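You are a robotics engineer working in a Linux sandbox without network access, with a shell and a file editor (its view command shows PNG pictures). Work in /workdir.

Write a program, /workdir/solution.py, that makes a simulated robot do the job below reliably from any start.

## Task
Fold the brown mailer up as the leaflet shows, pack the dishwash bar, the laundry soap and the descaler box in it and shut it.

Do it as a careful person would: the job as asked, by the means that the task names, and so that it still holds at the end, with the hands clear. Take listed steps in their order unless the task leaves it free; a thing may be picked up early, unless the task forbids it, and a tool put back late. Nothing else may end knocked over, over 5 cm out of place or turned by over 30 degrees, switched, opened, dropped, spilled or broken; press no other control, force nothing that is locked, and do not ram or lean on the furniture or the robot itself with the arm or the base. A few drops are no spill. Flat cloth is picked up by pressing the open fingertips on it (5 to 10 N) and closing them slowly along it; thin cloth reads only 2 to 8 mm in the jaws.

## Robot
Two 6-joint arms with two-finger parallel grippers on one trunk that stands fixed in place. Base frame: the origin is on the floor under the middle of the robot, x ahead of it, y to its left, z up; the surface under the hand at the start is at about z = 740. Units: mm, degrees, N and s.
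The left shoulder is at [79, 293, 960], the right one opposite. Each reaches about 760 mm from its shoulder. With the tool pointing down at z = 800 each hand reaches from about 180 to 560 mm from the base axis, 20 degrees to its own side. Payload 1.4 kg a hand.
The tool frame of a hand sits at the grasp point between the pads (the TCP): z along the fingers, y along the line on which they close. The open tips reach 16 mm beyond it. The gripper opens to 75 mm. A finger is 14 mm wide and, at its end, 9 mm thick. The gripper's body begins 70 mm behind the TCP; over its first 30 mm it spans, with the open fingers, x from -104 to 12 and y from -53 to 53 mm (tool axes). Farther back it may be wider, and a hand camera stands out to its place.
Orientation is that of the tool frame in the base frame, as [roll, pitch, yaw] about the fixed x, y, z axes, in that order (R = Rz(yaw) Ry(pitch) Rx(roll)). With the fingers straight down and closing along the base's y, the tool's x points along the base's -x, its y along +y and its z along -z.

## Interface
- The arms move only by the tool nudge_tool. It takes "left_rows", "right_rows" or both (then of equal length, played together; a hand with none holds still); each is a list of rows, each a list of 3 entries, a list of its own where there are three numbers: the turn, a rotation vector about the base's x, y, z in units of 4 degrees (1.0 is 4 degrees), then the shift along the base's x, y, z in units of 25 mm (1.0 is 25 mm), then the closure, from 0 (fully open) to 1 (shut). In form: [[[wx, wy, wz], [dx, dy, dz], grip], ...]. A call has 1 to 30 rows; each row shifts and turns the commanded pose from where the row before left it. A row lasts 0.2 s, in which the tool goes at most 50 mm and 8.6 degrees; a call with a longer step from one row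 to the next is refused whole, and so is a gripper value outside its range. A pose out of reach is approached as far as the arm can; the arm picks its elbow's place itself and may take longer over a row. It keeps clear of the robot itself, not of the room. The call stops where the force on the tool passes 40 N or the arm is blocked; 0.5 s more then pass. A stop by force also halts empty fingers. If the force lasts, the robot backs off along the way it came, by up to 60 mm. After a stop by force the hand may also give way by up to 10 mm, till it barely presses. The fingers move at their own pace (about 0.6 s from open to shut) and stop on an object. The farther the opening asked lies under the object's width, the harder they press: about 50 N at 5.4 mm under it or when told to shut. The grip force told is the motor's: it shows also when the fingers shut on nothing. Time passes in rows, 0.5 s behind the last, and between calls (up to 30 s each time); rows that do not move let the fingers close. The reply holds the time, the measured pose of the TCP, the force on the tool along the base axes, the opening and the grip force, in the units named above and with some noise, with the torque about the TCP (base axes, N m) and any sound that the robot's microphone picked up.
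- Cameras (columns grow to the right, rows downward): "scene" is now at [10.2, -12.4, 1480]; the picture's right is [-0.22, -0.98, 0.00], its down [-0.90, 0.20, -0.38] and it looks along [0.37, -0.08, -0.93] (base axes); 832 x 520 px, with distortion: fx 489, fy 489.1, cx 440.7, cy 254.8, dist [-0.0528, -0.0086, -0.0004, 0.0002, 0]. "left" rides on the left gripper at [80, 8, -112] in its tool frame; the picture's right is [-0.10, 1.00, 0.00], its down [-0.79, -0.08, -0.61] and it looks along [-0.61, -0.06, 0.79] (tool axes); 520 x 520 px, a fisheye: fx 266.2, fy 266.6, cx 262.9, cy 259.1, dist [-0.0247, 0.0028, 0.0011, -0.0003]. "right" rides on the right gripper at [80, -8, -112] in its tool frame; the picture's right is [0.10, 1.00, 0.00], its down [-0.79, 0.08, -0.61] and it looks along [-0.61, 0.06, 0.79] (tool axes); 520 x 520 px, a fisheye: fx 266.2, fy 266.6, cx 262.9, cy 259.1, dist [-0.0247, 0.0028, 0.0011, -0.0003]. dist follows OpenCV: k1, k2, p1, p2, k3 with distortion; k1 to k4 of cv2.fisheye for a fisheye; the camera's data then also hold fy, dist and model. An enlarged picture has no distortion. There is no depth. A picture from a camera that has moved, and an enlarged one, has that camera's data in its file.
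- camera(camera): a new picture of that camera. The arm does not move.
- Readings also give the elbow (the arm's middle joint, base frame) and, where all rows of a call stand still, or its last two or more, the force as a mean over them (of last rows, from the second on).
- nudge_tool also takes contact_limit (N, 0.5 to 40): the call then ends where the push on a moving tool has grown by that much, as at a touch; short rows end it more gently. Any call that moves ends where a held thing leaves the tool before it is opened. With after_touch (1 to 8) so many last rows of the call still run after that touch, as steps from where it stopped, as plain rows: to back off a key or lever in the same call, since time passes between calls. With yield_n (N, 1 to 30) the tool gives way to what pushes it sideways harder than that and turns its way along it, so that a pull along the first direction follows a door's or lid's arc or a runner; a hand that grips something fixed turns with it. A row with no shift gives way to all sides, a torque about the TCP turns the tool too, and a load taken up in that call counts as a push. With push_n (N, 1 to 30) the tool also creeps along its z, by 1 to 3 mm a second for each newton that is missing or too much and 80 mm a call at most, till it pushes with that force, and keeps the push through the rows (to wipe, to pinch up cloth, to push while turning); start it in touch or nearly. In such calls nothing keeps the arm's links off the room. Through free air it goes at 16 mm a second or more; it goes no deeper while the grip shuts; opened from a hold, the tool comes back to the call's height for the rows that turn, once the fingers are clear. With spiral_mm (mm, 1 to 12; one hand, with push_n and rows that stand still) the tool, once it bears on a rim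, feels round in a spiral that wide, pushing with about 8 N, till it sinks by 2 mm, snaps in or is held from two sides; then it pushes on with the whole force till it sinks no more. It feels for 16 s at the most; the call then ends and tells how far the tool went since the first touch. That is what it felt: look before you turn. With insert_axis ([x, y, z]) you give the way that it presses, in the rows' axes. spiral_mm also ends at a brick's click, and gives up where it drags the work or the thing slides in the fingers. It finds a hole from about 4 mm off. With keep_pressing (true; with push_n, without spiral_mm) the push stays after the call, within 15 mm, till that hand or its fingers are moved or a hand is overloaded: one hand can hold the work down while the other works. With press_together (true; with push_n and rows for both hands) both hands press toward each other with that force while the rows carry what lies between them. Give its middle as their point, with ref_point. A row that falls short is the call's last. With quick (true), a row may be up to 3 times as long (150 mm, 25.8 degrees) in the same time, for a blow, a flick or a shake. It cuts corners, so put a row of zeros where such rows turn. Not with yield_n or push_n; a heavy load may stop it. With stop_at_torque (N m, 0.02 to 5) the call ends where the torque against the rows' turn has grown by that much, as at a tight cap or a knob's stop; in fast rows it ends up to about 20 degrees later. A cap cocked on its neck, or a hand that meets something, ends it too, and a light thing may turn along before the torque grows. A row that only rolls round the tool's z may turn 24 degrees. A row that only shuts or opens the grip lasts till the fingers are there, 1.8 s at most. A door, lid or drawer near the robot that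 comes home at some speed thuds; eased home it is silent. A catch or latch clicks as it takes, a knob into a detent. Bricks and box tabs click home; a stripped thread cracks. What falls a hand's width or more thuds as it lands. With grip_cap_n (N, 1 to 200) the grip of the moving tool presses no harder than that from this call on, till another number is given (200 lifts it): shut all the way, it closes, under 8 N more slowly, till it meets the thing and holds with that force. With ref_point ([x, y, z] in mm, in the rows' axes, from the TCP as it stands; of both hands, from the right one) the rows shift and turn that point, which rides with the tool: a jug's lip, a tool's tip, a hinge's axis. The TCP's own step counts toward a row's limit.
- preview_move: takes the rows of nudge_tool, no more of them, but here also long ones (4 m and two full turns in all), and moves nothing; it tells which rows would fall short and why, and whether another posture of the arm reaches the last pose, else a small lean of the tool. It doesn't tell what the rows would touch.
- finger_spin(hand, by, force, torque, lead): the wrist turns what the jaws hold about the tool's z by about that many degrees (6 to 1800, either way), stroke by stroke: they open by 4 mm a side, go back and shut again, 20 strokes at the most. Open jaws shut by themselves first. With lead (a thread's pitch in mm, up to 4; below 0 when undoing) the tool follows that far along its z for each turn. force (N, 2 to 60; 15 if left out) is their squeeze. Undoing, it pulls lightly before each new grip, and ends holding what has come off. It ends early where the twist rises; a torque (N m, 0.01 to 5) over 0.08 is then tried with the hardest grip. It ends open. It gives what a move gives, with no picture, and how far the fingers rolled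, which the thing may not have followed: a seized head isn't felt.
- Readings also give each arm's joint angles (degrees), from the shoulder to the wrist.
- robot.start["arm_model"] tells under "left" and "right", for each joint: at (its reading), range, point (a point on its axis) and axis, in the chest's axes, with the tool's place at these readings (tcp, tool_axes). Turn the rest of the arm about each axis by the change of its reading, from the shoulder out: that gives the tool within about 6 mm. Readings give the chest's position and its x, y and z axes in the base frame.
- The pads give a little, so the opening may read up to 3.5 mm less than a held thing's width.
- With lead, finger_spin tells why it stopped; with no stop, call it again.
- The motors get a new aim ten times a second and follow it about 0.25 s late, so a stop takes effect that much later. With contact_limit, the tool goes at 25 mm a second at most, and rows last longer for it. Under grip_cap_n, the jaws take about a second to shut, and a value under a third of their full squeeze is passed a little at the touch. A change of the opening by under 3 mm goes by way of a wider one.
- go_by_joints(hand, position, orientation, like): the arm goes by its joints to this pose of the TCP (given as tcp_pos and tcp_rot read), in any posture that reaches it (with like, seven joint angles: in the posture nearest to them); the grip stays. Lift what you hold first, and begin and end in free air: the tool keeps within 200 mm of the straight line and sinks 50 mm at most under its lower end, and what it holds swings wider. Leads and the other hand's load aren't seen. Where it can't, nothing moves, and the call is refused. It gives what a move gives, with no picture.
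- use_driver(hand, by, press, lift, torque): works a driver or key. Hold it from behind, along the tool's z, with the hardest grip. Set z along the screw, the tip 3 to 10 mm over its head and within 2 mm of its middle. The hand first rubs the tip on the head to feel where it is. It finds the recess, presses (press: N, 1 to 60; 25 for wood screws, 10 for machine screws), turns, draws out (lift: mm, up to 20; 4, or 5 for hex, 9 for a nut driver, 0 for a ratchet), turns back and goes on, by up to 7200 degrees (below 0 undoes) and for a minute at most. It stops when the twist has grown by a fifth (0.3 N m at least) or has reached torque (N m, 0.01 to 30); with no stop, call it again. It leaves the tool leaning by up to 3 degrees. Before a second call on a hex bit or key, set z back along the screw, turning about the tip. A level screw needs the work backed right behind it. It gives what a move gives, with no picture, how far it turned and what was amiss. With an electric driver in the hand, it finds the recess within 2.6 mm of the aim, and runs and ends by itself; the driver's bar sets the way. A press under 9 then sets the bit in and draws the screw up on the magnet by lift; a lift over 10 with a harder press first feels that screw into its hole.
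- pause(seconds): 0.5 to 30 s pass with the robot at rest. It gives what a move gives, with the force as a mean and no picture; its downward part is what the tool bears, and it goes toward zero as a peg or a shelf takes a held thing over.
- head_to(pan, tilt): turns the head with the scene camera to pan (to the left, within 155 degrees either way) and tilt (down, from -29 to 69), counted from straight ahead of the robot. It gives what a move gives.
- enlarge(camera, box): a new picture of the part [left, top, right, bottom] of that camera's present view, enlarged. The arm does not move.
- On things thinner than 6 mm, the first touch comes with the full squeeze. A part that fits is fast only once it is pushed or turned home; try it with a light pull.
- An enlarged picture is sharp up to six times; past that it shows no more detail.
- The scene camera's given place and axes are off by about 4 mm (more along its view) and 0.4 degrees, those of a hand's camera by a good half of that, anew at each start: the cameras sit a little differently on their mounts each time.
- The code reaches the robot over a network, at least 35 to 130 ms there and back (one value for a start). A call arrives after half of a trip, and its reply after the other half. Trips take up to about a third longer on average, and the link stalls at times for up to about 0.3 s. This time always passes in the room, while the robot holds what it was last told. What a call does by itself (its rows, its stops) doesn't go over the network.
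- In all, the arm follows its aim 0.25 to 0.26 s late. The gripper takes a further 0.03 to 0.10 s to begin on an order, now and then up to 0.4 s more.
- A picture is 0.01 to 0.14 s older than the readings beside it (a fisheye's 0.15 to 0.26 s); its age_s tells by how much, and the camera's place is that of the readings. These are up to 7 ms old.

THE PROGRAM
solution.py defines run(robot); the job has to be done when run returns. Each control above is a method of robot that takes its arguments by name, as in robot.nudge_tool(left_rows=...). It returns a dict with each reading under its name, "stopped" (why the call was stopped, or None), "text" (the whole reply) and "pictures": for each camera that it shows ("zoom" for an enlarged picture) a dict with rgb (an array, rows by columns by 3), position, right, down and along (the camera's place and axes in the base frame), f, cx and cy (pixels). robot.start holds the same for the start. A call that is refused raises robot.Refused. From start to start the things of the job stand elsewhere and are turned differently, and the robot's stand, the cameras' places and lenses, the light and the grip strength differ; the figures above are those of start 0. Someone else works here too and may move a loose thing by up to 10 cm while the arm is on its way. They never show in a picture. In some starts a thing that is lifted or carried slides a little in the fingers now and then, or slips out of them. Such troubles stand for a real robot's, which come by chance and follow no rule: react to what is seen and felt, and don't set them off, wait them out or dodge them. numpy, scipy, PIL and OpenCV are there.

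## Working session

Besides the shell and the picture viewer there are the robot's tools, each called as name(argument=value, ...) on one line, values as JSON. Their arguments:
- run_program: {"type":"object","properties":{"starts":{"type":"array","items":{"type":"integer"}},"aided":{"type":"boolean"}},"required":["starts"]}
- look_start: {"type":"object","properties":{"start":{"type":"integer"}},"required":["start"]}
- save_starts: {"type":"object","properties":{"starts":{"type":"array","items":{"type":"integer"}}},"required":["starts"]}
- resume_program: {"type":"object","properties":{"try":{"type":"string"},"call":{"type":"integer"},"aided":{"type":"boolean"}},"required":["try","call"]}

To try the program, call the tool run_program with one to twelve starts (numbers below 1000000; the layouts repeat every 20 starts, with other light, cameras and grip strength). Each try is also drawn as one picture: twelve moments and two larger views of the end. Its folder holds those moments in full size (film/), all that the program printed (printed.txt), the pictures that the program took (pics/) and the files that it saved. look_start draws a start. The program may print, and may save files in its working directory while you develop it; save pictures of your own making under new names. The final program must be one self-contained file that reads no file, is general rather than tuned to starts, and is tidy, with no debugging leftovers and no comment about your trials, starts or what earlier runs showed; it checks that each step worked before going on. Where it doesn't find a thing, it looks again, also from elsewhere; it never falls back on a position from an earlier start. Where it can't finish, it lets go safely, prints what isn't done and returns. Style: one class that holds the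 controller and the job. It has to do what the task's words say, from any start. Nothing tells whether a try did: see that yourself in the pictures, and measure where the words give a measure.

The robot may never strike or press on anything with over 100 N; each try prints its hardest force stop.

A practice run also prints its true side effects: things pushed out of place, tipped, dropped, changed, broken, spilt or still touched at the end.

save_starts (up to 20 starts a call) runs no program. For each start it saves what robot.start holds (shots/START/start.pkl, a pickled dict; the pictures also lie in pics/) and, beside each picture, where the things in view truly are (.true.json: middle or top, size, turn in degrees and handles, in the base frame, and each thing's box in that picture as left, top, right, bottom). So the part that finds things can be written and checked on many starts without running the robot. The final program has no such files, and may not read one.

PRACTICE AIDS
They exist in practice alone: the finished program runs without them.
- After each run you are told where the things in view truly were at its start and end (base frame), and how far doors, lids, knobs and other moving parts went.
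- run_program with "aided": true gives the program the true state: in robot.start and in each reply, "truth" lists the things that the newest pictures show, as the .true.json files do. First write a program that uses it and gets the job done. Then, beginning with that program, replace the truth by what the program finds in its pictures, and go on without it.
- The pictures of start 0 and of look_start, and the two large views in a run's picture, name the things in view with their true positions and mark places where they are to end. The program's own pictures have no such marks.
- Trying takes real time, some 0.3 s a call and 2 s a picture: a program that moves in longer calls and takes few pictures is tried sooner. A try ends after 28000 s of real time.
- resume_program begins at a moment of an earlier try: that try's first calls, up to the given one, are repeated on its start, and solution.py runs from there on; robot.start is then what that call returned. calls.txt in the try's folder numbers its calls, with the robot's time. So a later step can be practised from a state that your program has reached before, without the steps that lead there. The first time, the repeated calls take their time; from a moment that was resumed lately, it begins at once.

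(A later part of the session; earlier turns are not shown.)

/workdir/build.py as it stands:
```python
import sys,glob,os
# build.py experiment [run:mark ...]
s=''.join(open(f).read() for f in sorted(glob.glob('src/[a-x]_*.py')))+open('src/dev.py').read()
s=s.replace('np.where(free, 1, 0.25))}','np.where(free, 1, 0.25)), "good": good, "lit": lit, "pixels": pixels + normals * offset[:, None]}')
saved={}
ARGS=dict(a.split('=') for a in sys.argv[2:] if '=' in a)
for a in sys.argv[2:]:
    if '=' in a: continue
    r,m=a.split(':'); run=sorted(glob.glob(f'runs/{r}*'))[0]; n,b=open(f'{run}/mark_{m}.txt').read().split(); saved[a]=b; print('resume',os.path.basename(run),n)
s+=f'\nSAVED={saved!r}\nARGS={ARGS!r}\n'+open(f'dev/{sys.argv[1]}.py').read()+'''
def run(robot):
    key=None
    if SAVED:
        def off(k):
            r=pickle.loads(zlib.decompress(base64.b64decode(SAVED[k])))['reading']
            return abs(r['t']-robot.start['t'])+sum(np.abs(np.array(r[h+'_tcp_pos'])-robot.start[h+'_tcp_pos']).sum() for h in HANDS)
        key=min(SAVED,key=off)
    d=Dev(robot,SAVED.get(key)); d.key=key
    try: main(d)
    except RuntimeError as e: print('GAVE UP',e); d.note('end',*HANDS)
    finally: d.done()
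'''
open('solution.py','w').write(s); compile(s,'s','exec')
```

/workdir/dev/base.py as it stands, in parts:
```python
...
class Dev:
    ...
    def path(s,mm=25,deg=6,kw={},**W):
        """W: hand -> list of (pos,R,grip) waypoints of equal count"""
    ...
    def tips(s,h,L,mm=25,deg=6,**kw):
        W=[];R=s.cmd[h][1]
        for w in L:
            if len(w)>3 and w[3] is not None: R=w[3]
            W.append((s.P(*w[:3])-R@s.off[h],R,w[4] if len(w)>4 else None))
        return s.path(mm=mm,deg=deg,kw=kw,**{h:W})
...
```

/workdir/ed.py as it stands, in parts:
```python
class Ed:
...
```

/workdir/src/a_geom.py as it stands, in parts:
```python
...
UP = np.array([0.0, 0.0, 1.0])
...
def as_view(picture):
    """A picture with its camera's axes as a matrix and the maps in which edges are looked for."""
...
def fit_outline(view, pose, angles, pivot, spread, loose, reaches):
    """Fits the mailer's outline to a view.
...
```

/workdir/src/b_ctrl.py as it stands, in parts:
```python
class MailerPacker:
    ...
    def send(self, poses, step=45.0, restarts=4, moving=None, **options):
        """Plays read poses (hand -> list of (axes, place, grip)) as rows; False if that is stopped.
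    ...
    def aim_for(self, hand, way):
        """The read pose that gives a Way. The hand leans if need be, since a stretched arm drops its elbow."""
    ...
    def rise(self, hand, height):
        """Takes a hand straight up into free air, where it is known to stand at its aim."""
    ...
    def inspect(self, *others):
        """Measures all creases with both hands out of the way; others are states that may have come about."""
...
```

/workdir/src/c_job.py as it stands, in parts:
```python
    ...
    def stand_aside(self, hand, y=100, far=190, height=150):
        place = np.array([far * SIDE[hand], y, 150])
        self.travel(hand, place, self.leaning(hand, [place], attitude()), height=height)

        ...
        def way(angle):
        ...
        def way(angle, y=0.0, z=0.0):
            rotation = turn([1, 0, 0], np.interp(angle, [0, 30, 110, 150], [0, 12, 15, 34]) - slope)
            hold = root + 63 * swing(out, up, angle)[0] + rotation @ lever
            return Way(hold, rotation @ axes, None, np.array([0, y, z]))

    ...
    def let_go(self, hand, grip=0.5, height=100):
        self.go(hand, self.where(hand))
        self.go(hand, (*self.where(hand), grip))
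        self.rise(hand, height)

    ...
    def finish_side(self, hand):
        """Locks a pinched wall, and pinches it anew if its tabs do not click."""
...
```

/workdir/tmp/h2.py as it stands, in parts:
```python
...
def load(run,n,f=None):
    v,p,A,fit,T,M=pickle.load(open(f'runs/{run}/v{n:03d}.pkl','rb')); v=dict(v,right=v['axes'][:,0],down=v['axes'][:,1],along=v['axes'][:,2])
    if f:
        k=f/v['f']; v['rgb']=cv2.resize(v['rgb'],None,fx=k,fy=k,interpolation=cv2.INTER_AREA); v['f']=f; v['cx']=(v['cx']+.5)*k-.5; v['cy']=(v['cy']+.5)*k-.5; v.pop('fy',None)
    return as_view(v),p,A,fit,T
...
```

```bash
cd /workdir && cat notes.py | head -30; ls runs 2>/dev/null | tail -5; ls -d */ | head -30; python3 notes.py 131 61 372 420 | cut -c1-230
```

```text
import sys,glob,re
run=sorted(glob.glob(f'runs/{sys.argv[1]}*start{sys.argv[2]}'))[0]; a,b=int(sys.argv[3]),int(sys.argv[4]); pat=sys.argv[5] if len(sys.argv)>5 else '.'
for l in open(run+'/notes.txt'):
    m=re.search(r'\d+',re.sub(r'^MARK \w+','',l))
    if m and a<=int(m[0])<=b and re.search(pat,l):
        if l.startswith('  look') and pat=='.': l=' '.join(l.split()[:7])+'\n'
        print(l[:230],end='')
130_start62
130_start63
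131_start61
131_start64
131_start65
dev/
pics/
runs/
shots/
src/
start0/
tmp/
372 grasp l:-102,28,39 lag2,0,0 F-2,-4,0 w2.3 lbe=94 l=-68 llw=83 rlw=88 fw=84 M=(364,-130,-101,1)
373 held l:-102,21,34 lag7,10,10 F1,3,11 w2.3 bw=92 lbe=93 l=-64 llw=82 fw=83 rfe=87 M=(360,-130,-102,1)
374 eased l:-102,25,37 lag3,3,7 F-3,-2,6 w2.3 bw=88 lbe=94 llw=83 riw=62 M=(360,-129,-102,0)
look 376 right 367 0.63 M 366,-128,-101
377 gathered r:83,-21,66 lag1,0,-2 F0,0,0 w62.0 llw=82 rwt=51 row=85 rfe=89
378 w r:95,-22,56 lag-1,2,-1 F0,-1,1 w57.6 row=73 rfe=88
379 w66 r:85,-23,60 lag6,-2,-4 F2,0,-1 w40.4 bw=89 lbe=95 rwt=52 row=90 rfe=90 M=(359,-127,-103,1)
380 w62 r:89,-25,57 lag2,-2,-3 F1,0,0 w30.6 lbe=96 llw=81 riw=63 rwt=54 M=(359,-124,-104,1)
381 w55 r:92,-26,53 lag4,-3,-2 F3,1,0 w17.0 bw=88 lbe=97 riw=85 rwt=66 M=(358,-123,-104,0)
382 w46 r:90,-24,47 lag3,-3,-1 F1,0,1 w23.0 riw=78 rwt=68 row=89 M=(359,-123,-104,0)
383 w30 r:89,-21,32 lag7,-3,-1 F2,0,2 w21.7 riw=85 rwt=77 row=90
384 w14 r:85,-18,16 lag5,-2,-1 F1,1,0 w30.7 riw=84 rwt=75 row=89 rfe=89
385 pinch r:98,-16,16 lag-1,4,0 F-6,7,1 w8.6 lbe=96 riw=110 rwt=70 row=90 rfe=90 M=(359,-124,-104,0)
386 up r:96,-15,53 lag-2,1,0 F1,-1,1 w13.8 bw=91 lbe=97 low=2 riw=106 M=(357,-124,-105,3)
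388 shut r:97,-14,53 lag-1,2,0 F2,1,0 w8.2 bw=90 llw=82 riw=113 rwt=67 M=(358,-125,-104,2)
389 wrung r:95,-15,51 lag1,-6,6 F6,-1,4 w10.9 lbe=98 riw=101 rwt=80 M=(360,-121,-105,2)
look 399 scene 338 0.53 M 364,-120,-103
look 400 scene 346 0.54 M 364,-119,-103
look 401 scene 345 0.53 M 364,-119,-103
inspect 401 seen/true {'left wing': (97, 81), 'back': (87, 76), 'right outer': (90, 51), 'right top': (83, 51), 'right inner': (97, 61)}
MARK right 401 bw=76 lbe=90 l=-64 llw=81 rbe=90 riw=61 rwt=51 row=51 rlw=93 tf=1 fw=83 rfe=87 lfe=85 M=(360,-122,-104,0)
MARK right 401 bw=76 lbe=90 l=-64 llw=81 rbe=90 riw=61 rwt=51 row=51 rlw=93 tf=1 fw=83 rfe=87 lfe=85 M=(360,-122,-104,0)
look 404 right 281 0.53 M 366,-119,-104
STOP 405 stopped in row 2 (right hand): the force on the tool passed its limit at 101 N (the readings are from after the stop); the commanded pose is now the measured one
405 ! the right hand was l:-297,-9,153 lag0,0,0 F0,-2,0 w37.0 r:92,-23,70 lag0,0,0 F1,0,6 w38.3 bw=79 l=-66 rbe=111 riw=56 rwt=56 row=62 rfe=88 M=(360,-121,-104,0)
look 417 scene 331 0.52 M 363,-119,-104
look 418 scene 361 0.55 M 364,-119,-104
look 419 scene 339 0.53 M 363,-119,-104
inspect 419 seen/true {'left wing': (98, 81), 'back': (87, 74), 'right outer': (90, 51), 'right top': (83, 55), 'right inner': (97, 57)}
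```

```bash
cd /workdir && sed -n 1,330p src/a_geom.py
```

```text
"""Folds a roll-end mailer, packs three products in it and shuts it.

Lengths are in mm and angles in degrees. The mailer's frame has its origin on the table under
the middle of the floor panel, x to the right, y toward the lid and z up.
"""
import re
from collections import namedtuple
from contextlib import suppress
from functools import partial

import cv2
import numpy as np
from scipy.ndimage import map_coordinates
from scipy.optimize import least_squares
from scipy.spatial.transform import Rotation

HANDS = ("left", "right")
SIDE = {"left": -1, "right": 1}
OTHER = {"left": "right", "right": "left"}
TABLE_Z = 740.0
CREASING_PLACE = (315.0, -58.0)              # x and yaw of the blank while its wings and back wall are folded
WORK_PLACE = (368.0, -98.0)                  # x and yaw at which the hands reach the front wall and the sides
PACKING_PLACE = (352.0, -88.0, -112.0)       # x, y and yaw of the box while it is packed and shut
TIP = np.array([0.0, 0.0, 16.0])             # end of the fingers in the tool frame
TIP_CORNER = np.array([6.5, 0.0, 14.0])      # the corner of it that the hand's camera sees
JOINTS = [0, 1, 3, 4, 5, 6]                  # the entries of a joint reading that move
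STIFFNESS = np.array([340, 400, 400, 14, 14, 13.0])   # of the joints, N m / rad
UP = np.array([0.0, 0.0, 1.0])
SLOTS = (56, -64)                            # how far right and left a product is lowered into the box
BOX_BERTH = (254.0, 170.0)                   # the box, with the room that an open finger needs round its walls
FINGER_ROOM = 13.0                           # the gap that a finger needs between two products

# A product's size, the colour channel that rules its pack, and by how much that exceeds red, green and blue.
Pack = namedtuple("Pack", "length width thickness channel ratios")
PRODUCTS = {"dishwash bar": Pack(75, 48, 17, 1, (1.2, 1, 1.55)),
            "laundry soap": Pack(80, 45, 16, 2, (1.75, 1.15, 1)),
            "descaler box": Pack(70, 50, 16, 0, (1, 1.9, 1.9))}

# A point on a hand's way. Without a grip the fingers keep theirs; the force is what the tips exert.
Way = namedtuple("Way", "tips axes grip force", defaults=(None, None))


def turn(axis, degrees):
    """Rotation matrix about an axis."""
    x, y, z = np.asarray(axis, float) / np.linalg.norm(axis)
    k = np.array([[0, -z, y], [z, 0, -x], [-y, x, 0]])
    a = np.radians(degrees)
    return np.eye(3) + np.sin(a) * k + (1 - np.cos(a)) * k @ k


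def turn_vector(matrix):
    """Rotation vector of a matrix, in degrees."""
    return Rotation.from_matrix(matrix).as_rotvec(degrees=True)


def angle_between(a, b):
    """How far two sets of axes are turned from each other."""
    return np.linalg.norm(turn_vector(a @ b.T))


def turn_by(vector):
    return Rotation.from_rotvec(vector, degrees=True).as_matrix()


def heading(degrees):
    a = np.radians(degrees)
    return np.array([np.cos(a), np.sin(a), 0.0])


def attitude(spin=0.0, lean=0.0, toward=90.0):
    """Tool axes: fingers down, the camera toward -y turned by spin, the tips leading by lean."""
    return turn(heading(toward - 90), lean) @ turn(UP, spin + 90) @ np.diag([-1.0, 1, -1])


def pad_way(point, axes, facing, opening, force=None):
    """The Way that puts the tip of the pad that faces a direction at a point."""
    across = axes[:, 1] * np.sign(axes[:, 1] @ facing)
    return Way(point + across * opening / 2, axes, 1 - opening / 75, force)


def swing(out, up, degrees):
    """The direction of a flap that is folded so far from out toward up, and that of its motion."""
    cos, sin, _ = heading(degrees)
    return cos * out + sin * up, cos * up - sin * out


def blank_panels():
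    """The die cut: name -> (parent, point on the crease, outward direction, outline)."""
    corner = [(70 + 22 * np.cos(a), 292.5 + 22 * np.sin(a)) for a in np.linspace(0, np.pi / 2, 5)]
    panels = {
        "floor": (None, None, None, [(-108.2, -66.5), (108.2, -66.5), (108.2, 66.5), (-108.2, 66.5)]),
        "front": ("floor", (0, -66.5), (0, -1),
                  [(-105, -66.5), (-105, -128.8), (-11, -128.8), (-7.8, -121), (0, -117.8),
                   (7.8, -121), (11, -128.8), (105, -128.8), (105, -66.5)]),
        "back": ("floor", (0, 66.5), (0, 1), [(-105, 66.5), (105, 66.5), (105, 129.5), (-105, 129.5)]),
        "lid": ("back", (0, 129.5), (0, 1), [(-97, 129.5), (97, 129.5), (97, 258.5), (-97, 258.5)]),
        "tuck": ("lid", (0, 258.5), (0, 1),
                 [(92, 258.5)] + corner + [(-x, y) for x, y in corner[::-1]] + [(-92, 258.5)]),
    }
    ear = [(105, 69.5), (163, 69.5), (167, 73), (167, 110.5), (142, 123.5), (105, 127)]
    wing = [(97, 250), (150, 232), (150, 185), (141, 169), (132, 156), (123, 145), (115, 138),
            (107, 133.5), (97, 131)]
    inner = [(177.8, 63.5), (238.5, 60.5), (238.5, 48), (241.5, 47), (241.5, 22), (238.5, 21)]
    for hand, s in SIDE.items():
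        for name, parent, crease, outline in (
                ("back ear", "back", 105, ear),
                ("front ear", "front", 105, [(x, -y) for x, y in ear]),
                ("wing", "lid", 97, wing),
                ("outer", "floor", 108.2, [(108.2, -67.5), (171.3, -67.5), (171.3, 67.5), (108.2, 67.5)]),
                ("top", f"{hand} outer", 171.3, [(171.3, -63.5), (177.8, -63.5), (177.8, 63.5), (171.3, 63.5)]),
                ("inner", f"{hand} top", 177.8, inner + [(x, -y) for x, y in inner[::-1]])):
            panels[f"{hand} {name}"] = (parent, (s * crease, 0), (s, 0), [(s * x, y) for x, y in outline])
    return panels


def rim_of(outline, step=5.0):
    """An outline as a fine polygon, with sample points on it and their anticlockwise tangents."""
    a = np.c_[np.array(outline, float), np.zeros(len(outline))]
    b = np.roll(a, -1, 0)
    sense = np.sign(np.cross(a, b)[:, 2].sum())
    polygon, points, tangents = [], [], []
    for p, q in zip(a, b):
        length = np.linalg.norm(q - p)
        n = max(1, round(length / step))
        polygon += [p + (q - p) * k / n for k in range(n)]
        if length > 7:
            points += [p + (q - p) * (k + 0.5) / n for k in range(n)]
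            tangents += [sense * (q - p) / length] * n
    return np.array(polygon), np.array(points).reshape(-1, 3), np.array(tangents).reshape(-1, 3)


PANELS = blank_panels()
RIMS = {name: rim_of(panel[3]) for name, panel in PANELS.items()}
DIE = np.full((700, 700), -1.0)              # the number of the panel at each mm of the flat die cut
for number, (rim, _, _) in enumerate(RIMS.values()):
    cv2.fillPoly(DIE, [np.round(rim[:, :2] + 350).astype(np.int32)], number)


def panel_at(points):
    u, v = np.clip(np.nan_to_num(points[:, :2]) + 350.5, 0, 699).astype(int).T
    return DIE[v, u]


def panel_frames(angles):
    """For each panel, the turn and shift from the flat die cut into the mailer's frame."""
    frames = {"floor": (np.eye(3), 1.5 * UP)}
    for name, (parent, crease, out, _) in list(PANELS.items())[1:]:
        fold = turn([out[1], -out[0], 0], angles.get(name, 0.0))
        crease = np.array([*crease, 0.0])
        axes, origin = frames[parent]
        frames[name] = (axes @ fold, origin + axes @ (crease - fold @ crease))
    return frames


def hinge(name, at, angles):
    """A point on a panel's crease, that far along it, the panel's direction when flat, and its inside."""
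    parent, crease, out, _ = PANELS[name]
    axes, origin = panel_frames(angles)[parent]
    return axes @ (np.array([*crease, 0.0]) + at * np.abs([out[1], out[0], 0])) + origin, axes @ [*out, 0], axes[:, 2]


def hangs_on(name, ancestor):
    return name is not None and (name == ancestor or hangs_on(PANELS[name][0], ancestor))


def project(view, points):
    """Pixels of points that are given in the base frame."""
    x, y, z = np.moveaxis((np.asarray(points) - view["position"]) @ view["axes"], -1, 0)
    k = view.get("dist")
    if view.get("model") == "fisheye":
        r = np.hypot(x, y) + 1e-9
        a = np.arctan2(r, z)
        scale = a * (1 + k[0] * a**2 + k[1] * a**4 + k[2] * a**6 + k[3] * a**8) / r
        x, y = x * scale, y * scale
    else:
        x, y = x / z, y / z
        if k is not None:
            r2 = np.minimum(x * x + y * y, 2.0)
            scale = 1 + k[0] * r2 + k[1] * r2**2 + k[4] * r2**3
            x, y = (x * scale + 2 * k[2] * x * y + k[3] * (r2 + 2 * x * x),
                    y * scale + k[2] * (r2 + 2 * y * y) + 2 * k[3] * x * y)
    return np.stack([view["cx"] + view["f"] * x, view["cy"] + view.get("fy", view["f"]) * y], -1)


def rays(view, pixels):
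    """Unit directions in the base frame through these pixels."""
    pixels = np.asarray(pixels, float).reshape(-1, 1, 2)
    matrix = np.array([[view["f"], 0, view["cx"]], [0, view.get("fy", view["f"]), view["cy"]], [0, 0, 1]])
    undistort = cv2.fisheye.undistortPoints if view.get("model") == "fisheye" else cv2.undistortPoints
    xy = undistort(pixels, matrix, np.array(view.get("dist", np.zeros(5)), float))[:, 0]
    d = np.c_[xy, np.ones(len(xy))] @ view["axes"].T
    return d / np.linalg.norm(d, axis=1)[:, None]


def sample(image, pixels):
    return map_coordinates(image, [pixels[..., 1], pixels[..., 0]], order=1, mode="nearest")


def as_view(picture):
    """A picture with its camera's axes as a matrix and the maps in which edges are looked for."""
    view = {k: v for k, v in picture.items() if v is not None}
    view["position"] = np.array(picture["position"], float)
    view["axes"] = Rotation.from_matrix(
        np.array([picture["right"], picture["down"], picture["along"]], float).T).as_matrix()
    smooth = cv2.GaussianBlur(np.asarray(picture["rgb"], np.float32), (0, 0), 0.7) + 4
    view["light"] = smooth.mean(2)
    view["brown"] = np.log(smooth[..., 0] / smooth[..., 2])
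    view["red"] = np.log(smooth[..., 0] / smooth[..., 1])
    view["busy"] = cv2.GaussianBlur(np.hypot(*np.gradient(np.log(view["light"]))), (0, 0), 1.2)
    shade = view["light"] / np.percentile(view["light"], 80)
    view["black"] = 1.0 * ((shade < 0.3) & (view["brown"] < 0.5))
    view["grey"] = 1.0 * ((shade < 0.62) & (view["brown"] < 0.17))
    return view


def card_behind(frames, eye, points):
    """How far behind each point, seen from the eye, the nearest card lies; all in the mailer's frame."""
    nearest = np.full(len(points), np.inf)
    for number, (axes, origin) in enumerate(frames.values()):
        start, ray = (eye - origin) @ axes, (points - eye) @ axes
        share = -start[2] / np.where(np.abs(ray[:, 2]) > 1e-6, ray[:, 2], 1e-6)
        hit = (share > 0) & (panel_at(start + share[:, None] * ray) == number)
        nearest[hit] = np.minimum(nearest, share)[hit]
    return (nearest - 1) * np.linalg.norm(points - eye, axis=1)


def enclosed(name, angles):
    """Whether a panel has gone out of sight, inside a rolled wall or the shut box."""
    if name.endswith("ear"):
        return angles.get(f"{name.split()[0]} inner", 0) > 80
    return name.endswith(("wing", "tuck")) and angles.get("lid", 0) > 82


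def visible_edges(view, pose, angles):
    """Points on the edges of the mailer that this view would show.

    Gives their places in the base frame, their outward normals in the picture, their panels, and
    which of them lie on the mailer's outline rather than before more card.
    """
    frames, eye = panel_frames(angles), (view["position"] - pose[1]) @ pose[0]
    parts = []
    for name, (axes, origin) in frames.items():
        if enclosed(name, angles):
            continue
        parent, crease, out, _ = PANELS[name]
        _, rim, along = RIMS[name]
        folded = (np.abs((rim[:, :2] - crease) @ out) < 0.1) & (abs(angles.get(name, 0)) > 40) if parent else False
        parts.append((rim @ axes.T + origin, along @ axes.T, np.tile(axes[:, 2], (len(rim), 1)),
                      [name] * len(rim), np.broadcast_to(folded, len(rim))))
    points, tangents, normals, names, folded = map(np.concatenate, zip(*parts))
    distance = np.linalg.norm(points - eye, axis=1)[:, None]
    out = np.cross(tangents, points - eye) / distance
    slant = np.linalg.norm(out, axis=1)[:, None] + 1e-9
    out *= np.sign((out * np.cross(tangents, normals)).sum(1))[:, None] / slant
    outer = points + 1.5 * normals * np.sign((out * normals).sum(1))[:, None]
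    behind = np.min([card_behind(frames, eye, outer + out * pixels * distance / view["f"]) for pixels in (3, 6)], 0)
    free = np.isinf(behind)
    shown = (free | (behind > 14) | folded) & (card_behind(frames, eye, points) > -5) & (slant[:, 0] > 0.3)
    points = np.where(free[:, None], outer, points) @ pose[0].T + pose[1]
    pixels = project(view, points)
    along = project(view, points + tangents @ pose[0].T) - pixels
    across = np.c_[along[:, 1], -along[:, 0]] / (np.linalg.norm(along, axis=1)[:, None] + 1e-9)
    across *= np.sign(((project(view, points + out @ pose[0].T) - pixels) * across).sum(1))[:, None]
    shown &= ((pixels > 8) & (pixels < np.array(view["light"].shape[::-1]) - 9)).all(1)
    return points[shown], across[shown], names[shown], free[shown]


def inner_edges(view, pixels, normals, reach):
    """How far along each normal an edge with card on both sides lies, and whether one does within reach."""
    steps = np.arange(-reach - 5, reach + 5.1, 0.5)
    line = pixels[:, None] + normals[:, None] * steps[None, :, None]
    along = np.c_[normals[:, 1], -normals[:, 0]][:, None]
    busy = sum(sample(view["busy"], line + shift * along) for shift in (-2.5, 0, 2.5)) / 3
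    card = sample(view["brown"], line) > 0.7 * np.median(sample(view["brown"], pixels))
    at = np.arange(10, len(steps) - 10)
    ridge = busy[:, at] - np.maximum(busy[:, at - 8], busy[:, at + 8])
    peak = busy[:, at] >= np.maximum(busy[:, at - 1], busy[:, at + 1])
    ridge = np.where(card[:, at - 10] & card[:, at + 10] & peak, ridge, 0)
    best = (np.minimum(ridge, 0.05) * (1 - 0.3 * np.abs(steps[at]) / reach)).argmax(1)
    return steps[at[best]], ridge[np.arange(len(line)), best] > 0.014


def card_edges(view, pixels, normals, reach):
    """How far along each normal the card ends, and whether it does so within reach."""
    steps = np.arange(-reach - 4, reach + 4.1, 0.5)
    line = pixels[:, None] + normals[:, None] * steps[None, :, None]
    brown, red, light, black = (sample(view[key], line) for key in ("brown", "red", "light", "black"))
    total = np.c_[np.zeros(len(line)), np.cumsum(brown, 1)]
    at = np.arange(8, len(steps) - 8)
    drop = (total[:, at] - total[:, at - 6] - total[:, at + 7] + total[:, at + 1]) / 6
    plain = (light[:, at + 6] > 0.4 * light[:, at - 6]) & (black[:, at - 6] + black[:, at + 6] < 0.5)
    drop = np.where(plain & (brown[:, at + 6] > -0.15) & (red[:, at - 6] < 0.8 * brown[:, at - 6]), drop, 0)
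    best = (np.minimum(drop, 0.5) * (1 - 0.3 * np.abs(steps[at]) / reach)).argmax(1)
    row, column = np.arange(len(line))[:, None], at[best][:, None]
    inside = brown[row, column - np.arange(5, 8)].mean(1, keepdims=True)
    outside = brown[row, column + np.arange(5, 8)].mean(1, keepdims=True)
    share = np.clip((brown[row, column + np.arange(-4, 5)] - outside) / np.maximum(inside - outside, 0.05), 0, 1)
    least = np.clip(0.24 * inside[:, 0], 0.075, 0.13)
    return steps[at[best]] + (share.sum(1) - 4.5) / 2, drop[row[:, 0], best] > least


def fit_outline(view, pose, angles, pivot, spread, loose, reaches):
    """Fits the mailer's outline to a view.

    The unknowns are a shift and a turn about the pivot, with the prior covariance spread, and
    the creases in loose (name -> standard deviation).
    """
    prior = np.diag(np.r_[np.zeros(6), [1 / s**2 for s in loose.values()]])
    prior[:6, :6] = np.linalg.inv(spread)
    x = np.zeros(len(prior))
    fit = {"found": 0, "share": 0.0}
    for reach in reaches:
        rotation = turn_by(x[3:6])
        now = (rotation @ pose[0], rotation @ (pose[1] - pivot) + pivot + x[:3])
        bent = {**angles, **{name: angles.get(name, 0) + a for name, a in zip(loose, x[6:])}}
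        points, normals, names, free = visible_edges(view, now, bent)
        pixels = project(view, points)
        lit = sum(sample(view[key], pixels + off * normals)
                  for key, off in (("black", 4), ("black", -4), ("grey", -4))) < 0.5
        if lit.sum() < 12:
            return {"found": 0, "share": 0.0}
        offset, seen = np.where(free, card_edges(view, pixels, normals, reach),
                                inner_edges(view, pixels, normals, reach))
        tolerance = np.where(free, 1, 1.7)
        slope = np.stack([((project(view, points + 0.1 * e) - pixels) * normals).sum(1) * 10 for e in np.eye(3)], 1)
        columns = [slope, np.radians(np.cross(points - pivot - x[:3], slope))]
        frames = panel_frames(bent)
        for name in loose:
            _, crease, out, _ = PANELS[name]
            axes, origin = now[0] @ frames[name][0], now[0] @ frames[name][1] + now[1]
```

```bash
cd /workdir && ls runs | awk -F_ '{print $1}' | sort -n | uniq -c | tail -22 | tr '\n' ' '; cat tmp/m.py; ls runs/131_start61 | tr '\n' ' ' | cut -c1-1500
```

```text
      1 110       1 111       1 112       4 113       4 114       1 115       1 116       6 117       6 118       6 119       8 120       6 121       1 122       1 123       8 124      10 125       1 126       8 127       6 128       2 129       6 130       3 131 import sys,glob
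from PIL import Image
run=sorted(glob.glob(f'runs/{sys.argv[1]}*'))[0]; w=int(sys.argv[2]); ims=[Image.open(f'{run}/f{int(n):03d}.jpg') for n in sys.argv[3:]]
ims=[i.resize((w,int(w*i.height/i.width)),Image.LANCZOS) for i in ims]; c=min(3,len(ims)); H=max(i.height for i in ims)
W=Image.new('RGB',(w*c,H*((len(ims)+c-1)//c)))
for k,i in enumerate(ims): W.paste(i,(k%c*w,k//c*H))
W.save('tmp/m.png')
calls.txt f003.jpg f009.jpg f011.jpg f013.jpg f019.jpg f021.jpg f023.jpg f028.jpg f037.jpg f040.jpg f048.jpg f053.jpg f059.jpg f077.jpg f080.jpg f086.jpg f104.jpg f107.jpg f113.jpg f130.jpg f133.jpg f135.jpg f142.jpg f145.jpg f149.jpg f162.jpg f166.jpg f168.jpg f175.jpg f178.jpg f182.jpg f194.jpg f198.jpg f200.jpg f206.jpg f219.jpg f222.jpg f228.jpg f243.jpg f246.jpg f252.jpg f267.jpg f270.jpg f276.jpg f291.jpg f294.jpg f300.jpg f315.jpg f318.jpg f337.jpg f339.jpg f345.jpg f368.jpg f370.jpg f376.jpg f399.jpg f400.jpg f401.jpg f404.jpg f417.jpg f418.jpg f419.jpg f422.jpg f441.jpg f442.jpg f443.jpg f445.jpg f451.jpg f473.jpg f474.jpg f475.jpg f477.jpg f478.jpg f479.jpg f485.jpg f509.jpg f510.jpg f511.jpg f512.jpg film film.png log.pkl notes.txt pics printed.txt solution.py v003.pkl v009.pkl v011.pkl v013.pkl v019.pkl v021.pkl v023.pkl v028.pkl v037.pkl v040.pkl v048.pkl v053.pkl v059.pkl v077.pkl v080.pkl v086.pkl v104.pkl v107.pkl v113.pkl v130.pkl v133.pkl v135.pkl v142.pkl v145.pkl v149.pkl v162.pkl v166.pkl v168.pkl v175.pkl v178.pkl v182.pkl v194.pkl v198.pkl v200.pkl v206.pkl v219.pkl v222.pkl v228.pkl v243.pkl v246.pkl v252.pkl v267.pkl v270.pkl v276.pkl v291.pkl v294.pkl v300.pkl v315.pkl v318.pkl v337.pkl v339.pkl v345.pkl v368.pkl v370.pkl v376.pkl v399.pkl v400.pkl v401.pkl v404.pkl v417.pkl v418.pkl v419.pkl v422.pkl v441.pkl v442.pkl v443.pkl v445.pkl v451.pkl v473.pkl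 v474.pkl v475.pkl v477.pkl v478.pkl v479.pkl v485.pkl v509.pkl v510.pkl v511.pkl v512.pkl 
```

```bash
cd /workdir && cat > tmp/lk.py <<'EOF'
import sys,glob,re,pickle,numpy as np
from multiprocessing import Pool
exec(open('src/a_geom.py').read())
def one(a):
    f,hand=a
    v,p,A,fit,T,M=pickle.load(open(f,'rb'))
    if 'pivot' not in v or v.get('model')=='fisheye' or 'tool' in v: return None
    ax=v['axes']; pic=dict(v,right=ax[:,0],down=ax[:,1],along=ax[:,2]); view=as_view(pic)
    locked={f'{hand} {k}':x for k,x in(('outer',90.),('top',83.),('inner',97.),('front ear',90.),('back ear',90.))}
    sprung={f'{hand} {k}':x for k,x in(('outer',51.),('top',54.),('inner',62.))}
    A={**A,**locked}
    settled=set() if hand=='right' else {f'right {k}' for k in('outer','top','inner','front ear','back ear')}|{'back'}
    loose={n:7. for n,x in A.items() if x and n not in settled}
    eff=np.array([[1,0,0,0,0,0],[0,1,0,0,0,0],[*np.radians(np.cross(UP,view['pivot']-p[1])),*UP]]).T
    spread=eff@np.diag([15,15,5.])**2@eff.T+np.diag([1.]*3+[.1]*3)**2
    out=[]
    for other in({},sprung):
        fits=[]
        for reaches in((12,8,5,3,3,3),(36,26,18,12,8,5,3,3)):
            ft=fit_outline(view,p,{**A,**other},view['pivot'],spread,loose,reaches); fits.append(ft)
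            if ft['share']>.85: break
        b=max(fits,key=lambda t:t['found']*t['share']); out.append('%3d %.2f sc%3.0f o%3.0f i%3.0f'%(b['found'],b['share'],b['found']*b['share'],b.get('angles',{}).get(f'{hand} outer',-1),b.get('angles',{}).get(f'{hand} inner',-1)))
        out[-1]=(out[-1],b['found']*b['share']*(.96 if other else 1),b.get('angles',{}).get(f'{hand} outer',-1))
    w=max(out,key=lambda o:o[1])
    return (T.get(f'{hand} outer'),w[2],out[0][1]/out[1][1],f"{f[5:]} {hand} true {T.get(hand+' outer'):.0f}/{T.get(hand+' inner'):.0f} | {out[0][0]} | {out[1][0]}")
jobs=[]
for r in glob.glob('runs/1[23]*'):
    try: N=open(r+'/notes.txt').read()
    except: continue
    for h,n in set(re.findall(r'MARK (right|left) (\d+)',N)): jobs.append((f'{r}/v{int(n):03d}.pkl',h))
for r in glob.glob('runs/131*')+glob.glob('runs/12[6-9]*'):
    for f in glob.glob(r+'/v[3-5]*.pkl'):
        v,p,A,fit,T,M=pickle.load(open(f,'rb'))
        for h in('left','right'):
            if 35<T.get(h+' outer',0)<70 and T.get(h+' inner',0)>40 and 'tool' not in v and v.get('dist') is None: jobs.append((f,h))
import os
jobs=[j for j in set(jobs) if os.path.exists(j[0])]
R=[r for r in Pool(os.cpu_count()).map(one,jobs) if r]
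ok=[r for r in R if r[0]>80]; sp=[r for r in R if r[0]<=80]
print(len(ok),'locked: est outer min',min(r[1] for r in ok),'ratio min',sorted(round(r[2],2) for r in ok)[:12])
for r in sorted(ok,key=lambda r:r[1])[:5]: print(r[3])
print(len(sp),'sprung')
for r in sorted(sp,key=lambda r:r[3]): print(r[3])
EOF
nproc; time OMP_NUM_THREADS=1 python3 tmp/lk.py
```

```text
2
70 locked: est outer min 88.96834341733498 ratio min [np.float64(1.1), np.float64(1.18), np.float64(1.37), np.float64(1.37), np.float64(1.37), np.float64(1.38), np.float64(1.39), np.float64(1.39), np.float64(1.39), np.float64(1.4), np.float64(1.4), np.float64(1.41)]
120_start28/v355.pkl right true 90/87 | 493 0.75 sc372 o 89 i 97 | 447 0.63 sc282 o 45 i 60
130_start44/v407.pkl left true 90/95 | 470 0.74 sc346 o 89 i 97 | 378 0.56 sc213 o 43 i 60
130_start60/v335.pkl right true 90/98 | 485 0.79 sc382 o 89 i 97 | 439 0.64 sc280 o 42 i 57
120_start24/v354.pkl right true 90/92 | 440 0.69 sc303 o 89 i 97 | 422 0.63 sc267 o 51 i 62
130_start44/v353.pkl right true 90/86 | 497 0.79 sc393 o 89 i 97 | 429 0.64 sc275 o 50 i 59
7 sprung
131_start61/v399.pkl right true 51/61 | 470 0.74 sc350 o 52 i 97 | 522 0.78 sc407 o 51 i 61
131_start61/v401.pkl right true 51/61 | 447 0.69 sc309 o102 i 97 | 500 0.76 sc380 o 51 i 61
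131_start61/v417.pkl right true 51/57 | 438 0.68 sc299 o102 i 97 | 498 0.76 sc378 o 52 i 61
131_start61/v419.pkl right true 51/57 | 439 0.68 sc301 o102 i 97 | 495 0.76 sc376 o 52 i 60
131_start61/v473.pkl left true 51/58 | 327 0.56 sc183 o 50 i 96 | 397 0.59 sc234 o 46 i 57
131_start61/v475.pkl left true 51/58 | 325 0.49 sc159 o 92 i 97 | 399 0.61 sc242 o 47 i 57
131_start65/v422.pkl left true 52/58 | 418 0.69 sc289 o 53 i 97 | 465 0.77 sc358 o 52 i 61
real	0m20.636s
user	0m38.200s
sys	0m0.424s
```

```bash
cd /workdir && cat > tmp/e.py <<'EOF'
import sys; sys.path.insert(0,'.')
from ed import Ed
(Ed('src/c_job.py')
.r('''                self.rise(hand, 100)
                self.settle({f"{hand} {name}": angle for name, angle in (
                    ("outer", 90.0), ("top", 83.0), ("inner", 97.0), ("front ear", 90.0), ("back ear", 90.0))})
                return
''','''                self.rise(hand, 100)
                return
''')
.r('''    def settle(self, angles):
''','''    def check_side(self, hand):
        """Makes sure that a wall whose tabs have clicked stays up on its own."""
        locked = {f"{hand} {name}": angle for name, angle in (
            ("outer", 90.0), ("top", 83.0), ("inner", 97.0), ("front ear", 90.0), ("back ear", 90.0))}
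        self.angles.update(locked)
        self.inspect({f"{hand} outer": 51.0, f"{hand} top": 54.0, f"{hand} inner": 62.0})
        if self.angles[f"{hand} outer"] < 70:
            raise RuntimeError(f"the {hand} wall has sprung open")
        self.settle(locked)

    def settle(self, angles):
''')
.r('''        self.let_go("left")
        self.settle({"back": 87.0})
''','''        self.let_go("left")
        self.check_side("right")
        self.settle({"back": 87.0})
''')
.r('''        self.stand_aside("right", 0, 230)
        self.finish_side("left")
''','''        self.stand_aside("right", 0, 230)
        self.finish_side("left")
        self.check_side("left")
''').w())
(Ed('src/b_ctrl.py')
.r('''        """Moves hands together along paths of Way points in the mailer's frame."""
''','''        """Moves hands together along paths of Way points in the mailer's frame, slowly where they end up low."""
''')
.r('''                poses[hand].append((*self.aim_for(hand, way), grip))
        return self.send(poses, step, **options)
''','''                poses[hand].append((*self.aim_for(hand, way), grip))
            if way.tips[2] < 65:
                step = min(step, 25)
        return self.send(poses, step, **options)
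''').w())
EOF
python3 tmp/e.py && tail -8 src/c_job.py && grep -h retry runs/131*/printed.txt | cut -c1-400; python3 build.py x4 last=left && timeout 500 python3 dry.py 28 0 1 2>&1 | tail -5 | cut -c1-300
```

```text
    def finish_second_side(self):
        tips, axes = self.take_box()
        self.go("right", Way(self.carry_box(tips, axes, PACKING_PLACE), axes, None, -8 * UP)); self.note('carried', 'right')
        self.close_side("left")
        self.let_go("right")
        self.stand_aside("right", 0, 230)
        self.finish_side("left")
        self.check_side("left")
 retry 374 91/90 83/70 95/62 ( 389 heard: click, click) [right 401 83/51 97/61] (stop 405 row 2 (right hand): the force on the to) 
 retry 349 91/90 83/70 95/66 ( 364 heard: click, click) [right 374 83/86 97/94] (stop 410 slid) 
 retry 433 88/90 83/70 95/107 ( 453 heard: click, click) [left 459 83/80 97/99] 
 retry 343 91/90 83/70 95/109 ( 358 heard: click, click) [right 368 83/80 97/99] 
 retry 428 51/52 54/57 61/58 ( 448 heard: click, click) [left 454 83/89 97/91] 
[right 243 85/80 95/80]    GAVE UP left forced ['finish_second_side1422', 'close_side1930', 'close_side1353', 'pinch_side1927']
[left 282 85/80 95/80] start 1
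   GAVE UP right forced ['finish_first_side1413', 'close_side1930', 'close_side1353', 'pinch_side1927']
[right 245 85/80 95/80]    GAVE UP left forced ['finish_second_side1422', 'close_side1930', 'close_side1353', 'pinch_side1927']
[left 282 85/80 95/80] 
```

run_program(starts=[61,66,67], aided=true)

```text
start 61: the program ran to its end; ended at 800 s after 528 calls; force stops 5, the hardest at 51 N; side effects: none; picture: runs/132_start61/film.png
truly, at the start (base frame, mm): brown mailer middle [221.0, -178.0, 741.0], turned -94.0 degrees; dishwash bar middle [232.0, 182.0, 752.0], turned -95.0 degrees; brown mailer inside top [225.0, -179.0, 743.0], turned -94.0 degrees; laundry soap middle [317.0, 180.0, 752.0], turned -91.0 degrees; descaler box middle [402.0, 177.0, 752.0], turned -88.0 degrees; picking tray middle [317.0, 180.0, 745.0], turned -91.0 degrees; brown mailer back wall middle [319.0, -185.0, 741.0], turned to -0.0 degrees (shut 90.0, open 0.0); brown mailer left inner wall middle [235.0, 30.0, 741.0], turned to 0.0 degrees (shut 90.0, open 0.0); brown mailer left back ear middle [326.0, -50.0, 741.0], turned to 0.0 degrees (shut 90.0, open 0.0); brown mailer left wall top middle [233.0, -4.0, 741.0], turned to 0.0 degrees (shut 90.0, open 0.0); brown mailer lid middle [415.0, -191.0, 741.0], turned to -0.0 degrees (shut 90.0, open 0.0); brown mailer left outer wall middle [230.0, -39.0, 741.0], turned to 0.0 degrees (shut 90.0, open 0.0); brown mailer left lid wing middle [425.0, -71.0, 741.0], turned to 0.0 degrees (shut 90.0, open 0.0); shelf divider middle [310.0, 397.0, 775.0], turned 0.0 degrees; shelf divider middle [260.0, 397.0, 775.0], turned 0.0 degrees; brown mailer right back ear middle [309.0, -319.0, 741.0],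 turned to 0.0 degrees (shut 90.0, open 0.0)
truly, at the end (base frame, mm): brown mailer middle [344.0, -102.0, 741.0], turned -117.0 degrees; dishwash bar middle [233.0, 184.0, 752.0], turned -93.0 degrees; brown mailer inside top [348.0, -104.0, 743.0], turned -117.0 degrees; laundry soap middle [318.0, 183.0, 752.0], turned -90.0 degrees; descaler box middle [384.0, 205.0, 752.0], turned -87.0 degrees; shelf divider middle [260.0, 397.0, 775.0], turned 0.0 degrees; shelf divider middle [310.0, 397.0, 775.0], turned 0.0 degrees; bath cleaner card middle [196.0, 574.0, 778.0], turned -90.0 degrees; shelf divider middle [360.0, 397.0, 775.0], turned 0.0 degrees; shelf divider middle [410.0, 397.0, 775.0], turned 0.0 degrees; divider holder middle [360.0, 397.0, 750.0], turned -90.0 degrees; shelf divider middle [460.0, 397.0, 775.0], turned 0.0 degrees; brown mailer right inner wall middle [272.0, -247.0, 792.0], turned to 51.9 degrees (shut 90.0, open 0.0); brown mailer right wall top middle [268.0, -255.0, 760.0], turned to 45.1 degrees (shut 90.0, open 0.0); brown mailer right lid wing middle [441.0, -259.0, 822.0], turned to 90.0 degrees (shut 90.0, open 0.0); brown mailer right back ear middle [340.0, -222.0, 780.0], turned to 82.7 degrees (shut 90.0, open 0.0)
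truly, parts that move: brown mailer back wall turns from 90 (shut) to 0 (open) degrees: -0 at the start, -0.1 to 145.1 on the way, 68.9 at the end; brown mailer left inner wall turns from 90 (shut) to 0 (open) degrees: 0 at the start, 0 to 71.3 on the way, 38.9 at the end; brown mailer left back ear turns from 90 (shut) to 0 (open) degrees: 0 at the start, -20 to 155.5 on the way, 92.3 at the end; brown mailer left wall top turns from 90 (shut) to 0 (open) degrees: 0 at the start, 0 to 109.1 on the way, 59.7 at the end; brown mailer lid turns from 90 (shut) to 0 (open) degrees: -0 at the start, -122.4 to 0.1 on the way, -70.6 at the end; brown mailer left outer wall turns from 90 (shut) to 0 (open) degrees: 0 at the start, 0 to 102.5 on the way, 36 at the end; brown mailer left lid wing turns from 90 (shut) to 0 (open) degrees: 0 at the start, 0 to 172 on the way, 80.2 at the end; brown mailer right back ear turns from 90 (shut) to 0 (open) degrees: 0 at the start, -20 to 157.1 on the way, 82.7 at the end
(stop 175 row 9 (right hand): the force on the to) (stop 320 slid) 
 324 right ! forced
 retry 347 91/90 83/70 95/65 ( 366 heard: click, click) [right 379 83/69 97/109] (nofit 410 l) (nofit 411 s) 
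 411 left ! the mailer is not seen as it should be
(nofit 423 s) (nofit 427 r) (nofit 429 r) (nofit 435 l) (nofit 437 l) (stop 445 row 3 (left hand): the force on the too) (stop 446 row 5 (left hand): the force on the too) 
 446 left ! the left hand was stopped on its way
(stop 477 row 3 (left hand): the force on the too) (stop 478 row 5 (left hand): the force on the too) 
 478 left ! the left hand was stopped on its way
(nofit 495 r) (nofit 497 r) 
 513 left ! the left wall does not close
GAVE UP the left wall does not close

start 66: the program ran to its end; ended at 684 s after 464 calls; force stops 1, the hardest at 40 N; side effects: none; picture: runs/132_start66/film.png
truly, at the start (base frame, mm): brown mailer middle [282.0, -136.0, 741.0], turned -116.0 degrees; dishwash bar middle [270.0, 276.0, 752.0], turned -108.0 degrees; brown mailer inside top [286.0, -137.0, 743.0], turned -116.0 degrees; laundry soap middle [352.0, 254.0, 752.0], turned -105.0 degrees; descaler box middle [434.0, 232.0, 752.0], turned -102.0 degrees; brown mailer left front ear middle [253.0, 28.0, 741.0], turned to -0.0 degrees (shut 90.0, open 0.0); brown mailer left outer wall middle [343.0, -10.0, 741.0], turned to 0.0 degrees (shut 90.0, open 0.0); brown mailer front wall middle [194.0, -93.0, 741.0], turned to 0.0 degrees (shut 90.0, open 0.0); picking tray middle [352.0, 254.0, 745.0], turned -105.0 degrees; brown mailer left wall top middle [358.0, 22.0, 741.0], turned to 0.0 degrees (shut 90.0, open 0.0); brown mailer left inner wall middle [373.0, 53.0, 741.0], turned to 0.0 degrees (shut 90.0, open 0.0); brown mailer left back ear middle [428.0, -56.0, 741.0], turned to 0.0 degrees (shut 90.0, open 0.0); brown mailer back wall middle [370.0, -178.0, 741.0], turned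 to -0.0 degrees (shut 90.0, open 0.0); shelf divider middle [310.0, 447.0, 775.0], turned 0.0 degrees; shelf divider middle [360.0, 447.0, 775.0], turned 0.0 degrees; shelf divider middle [260.0, 447.0, 775.0], turned 0.0 degrees
truly, at the end (base frame, mm): brown mailer middle [336.0, -95.0, 741.0], turned -113.0 degrees; dishwash bar middle [270.0, 276.0, 752.0], turned -108.0 degrees; brown mailer inside top [340.0, -97.0, 743.0], turned -113.0 degrees; laundry soap middle [352.0, 254.0, 752.0], turned -105.0 degrees; descaler box middle [434.0, 232.0, 752.0], turned -102.0 degrees; shelf divider middle [260.0, 447.0, 775.0], turned 0.0 degrees; shelf divider middle [310.0, 447.0, 775.0], turned 0.0 degrees; shelf divider middle [360.0, 447.0, 775.0], turned 0.0 degrees; shelf divider middle [410.0, 447.0, 775.0], turned 0.0 degrees; divider holder middle [360.0, 447.0, 750.0], turned -90.0 degrees; shelf divider middle [460.0, 447.0, 775.0], turned 0.0 degrees; brown mailer right lid wing middle [408.0, -231.0, 851.0], turned to 93.0 degrees (shut 90.0, open 0.0); brown mailer right wall top middle [294.0, -192.0, 805.0], turned to 85.7 degrees (shut 90.0, open 0.0); picking tray middle [352.0, 254.0, 745.0], turned -105.0 degrees; brown mailer right outer wall middle [293.0, -195.0, 773.0], turned to 89.6 degrees (shut 90.0, open 0.0); brown mailer right inner wall middle [296.0, -188.0, 774.0], turned to 93.6 degrees (shut 90.0, open 0.0)
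truly, parts that move: brown mailer left front ear turns from 90 (shut) to 0 (open) degrees: -0 at the start, -38 to 153.9 on the way, 89.6 at the end; brown mailer left outer wall turns from 90 (shut) to 0 (open) degrees: 0 at the start, 0 to 90.4 on the way, 89.6 at the end; brown mailer front wall turns from 90 (shut) to 0 (open) degrees: 0 at the start, 0 to 149.4 on the way, 87.2 at the end; brown mailer left wall top turns from 90 (shut) to 0 (open) degrees: 0 at the start, 0 to 99.2 on the way, 92 at the end; brown mailer left inner wall turns from 90 (shut) to 0 (open) degrees: 0 at the start, 0 to 111.4 on the way, 87.3 at the end; brown mailer left back ear turns from 90 (shut) to 0 (open) degrees: 0 at the start, -20.2 to 148 on the way, 89.6 at the end; brown mailer back wall turns from 90 (shut) to 0 (open) degrees: -0 at the start, -0.1 to 145.4 on the way, 90 at the end; brown mailer right inner wall turns from 90 (shut) to 0 (open) degrees: 0 at the start, -0.1 to 111.1 on the way, 93.6 at the end
(stop 175 row 11 (right hand): the force on the t) 
 325 right ! forced
 retry 345 91/90 84/70 95/107 ( 360 heard: click, click) [right 373 83/87 97/92] (stop 408 slid) (stop 410 slid) 
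 416 left ! forced
 retry 435 91/90 84/69 95/109 ( 455 heard: click, click) [left 464 83/92 97/87]

start 67: the program ran to its end; ended at 678 s after 464 calls; force stops 2, the hardest at 40 N; side effects: none; picture: runs/132_start67/film.png
truly, at the start (base frame, mm): brown mailer middle [284.0, -142.0, 741.0], turned -83.0 degrees; dishwash bar middle [263.0, 218.0, 752.0], turned -104.0 degrees; brown mailer inside top [288.0, -142.0, 743.0], turned -83.0 degrees; laundry soap middle [346.0, 203.0, 752.0], turned -100.0 degrees; descaler box middle [430.0, 188.0, 752.0], turned -97.0 degrees; brown mailer back wall middle [382.0, -131.0, 741.0], turned to -0.0 degrees (shut 90.0, open 0.0); picking tray middle [346.0, 203.0, 745.0], turned -100.0 degrees; brown mailer left outer wall middle [268.0, -3.0, 741.0], turned to 0.0 degrees (shut 90.0, open 0.0); brown mailer front wall middle [187.0, -153.0, 741.0], turned to 0.0 degrees (shut 90.0, open 0.0); brown mailer left back ear middle [365.0, 3.0, 741.0], turned to 0.0 degrees (shut 90.0, open 0.0); brown mailer right outer wall middle [300.0, -281.0, 741.0], turned to 0.0 degrees (shut 90.0, open 0.0); brown mailer right back ear middle [396.0, -265.0, 741.0], turned to 0.0 degrees (shut 90.0, open 0.0); brown mailer lid middle [477.0, -120.0, 741.0], turned to 0.0 degrees (shut 90.0, open 0.0); brown mailer left wall top middle [264.0, 31.0, 741.0], turned to 0.0 degrees (shut 90.0, open 0.0); brown mailer left front ear middle [173.0, -19.0, 741.0], turned to -0.0 degrees (shut 90.0, open 0.0); brown mailer left inner wall middle [260.0, 66.0, 741.0], turned to 0.0 degrees (shut 90.0, open 0.0)
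truly, at the end (base frame, mm): brown mailer middle [360.0, -88.0, 741.0], turned -113.0 degrees; dishwash bar middle [263.0, 218.0, 752.0], turned -104.0 degrees; brown mailer inside top [363.0, -90.0, 743.0], turned -113.0 degrees; laundry soap middle [346.0, 203.0, 752.0], turned -100.0 degrees; descaler box middle [430.0, 188.0, 752.0], turned -97.0 degrees; shelf divider middle [260.0, 447.0, 775.0], turned 0.0 degrees; shelf divider middle [310.0, 447.0, 775.0], turned 0.0 degrees; shelf divider middle [360.0, 447.0, 775.0], turned 0.0 degrees; shelf divider middle [410.0, 447.0, 775.0], turned 0.0 degrees; divider holder middle [360.0, 447.0, 750.0], turned -90.0 degrees; shelf divider middle [460.0, 447.0, 775.0], turned 0.0 degrees; brown mailer right lid wing middle [435.0, -226.0, 847.0], turned to 90.2 degrees (shut 90.0, open 0.0); brown mailer right wall top middle [318.0, -185.0, 805.0], turned to 86.9 degrees (shut 90.0, open 0.0); brown mailer right outer wall middle [317.0, -188.0, 773.0], turned to 89.6 degrees (shut 90.0, open 0.0); brown mailer right inner wall middle [320.0, -181.0, 774.0], turned to 92.4 degrees (shut 90.0, open 0.0); brown mailer right front ear middle [283.0, -169.0, 773.0], turned to 89.6 degrees (shut 90.0, open 0.0)
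truly, parts that move: brown mailer back wall turns from 90 (shut) to 0 (open) degrees: -0 at the start, -0.1 to 146.3 on the way, 89.3 at the end; brown mailer left outer wall turns from 90 (shut) to 0 (open) degrees: 0 at the start, 0 to 90.4 on the way, 89.6 at the end; brown mailer front wall turns from 90 (shut) to 0 (open) degrees: 0 at the start, 0 to 146.8 on the way, 86.6 at the end; brown mailer left back ear turns from 90 (shut) to 0 (open) degrees: 0 at the start, -22.8 to 151.8 on the way, 89.6 at the end; brown mailer right outer wall turns from 90 (shut) to 0 (open) degrees: 0 at the start, 0 to 90.4 on the way, 89.6 at the end; brown mailer right back ear turns from 90 (shut) to 0 (open) degrees: 0 at the start, -22.8 to 156.6 on the way, 90 at the end; brown mailer lid turns from 90 (shut) to 0 (open) degrees: 0 at the start, -123.6 to 0.1 on the way, -71.3 at the end; brown mailer left wall top turns from 90 (shut) to 0 (open) degrees: 0 at the start, 0 to 99.4 on the way, 92.7 at the end
(stop 175 row 10 (right hand): the force on the t) (stop 176 row 12 (right hand): the force on the t) (stop 321 slid) 
 327 right ! forced
 retry 346 91/90 84/70 95/107 ( 360 heard: click, click) [right 374 83/88 97/91] (stop 410 slid) 
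 416 left ! forced
 retry 435 53/52 53/58 60/57 ( 455 heard: click, click) [left 464 83/93 97/87]
```

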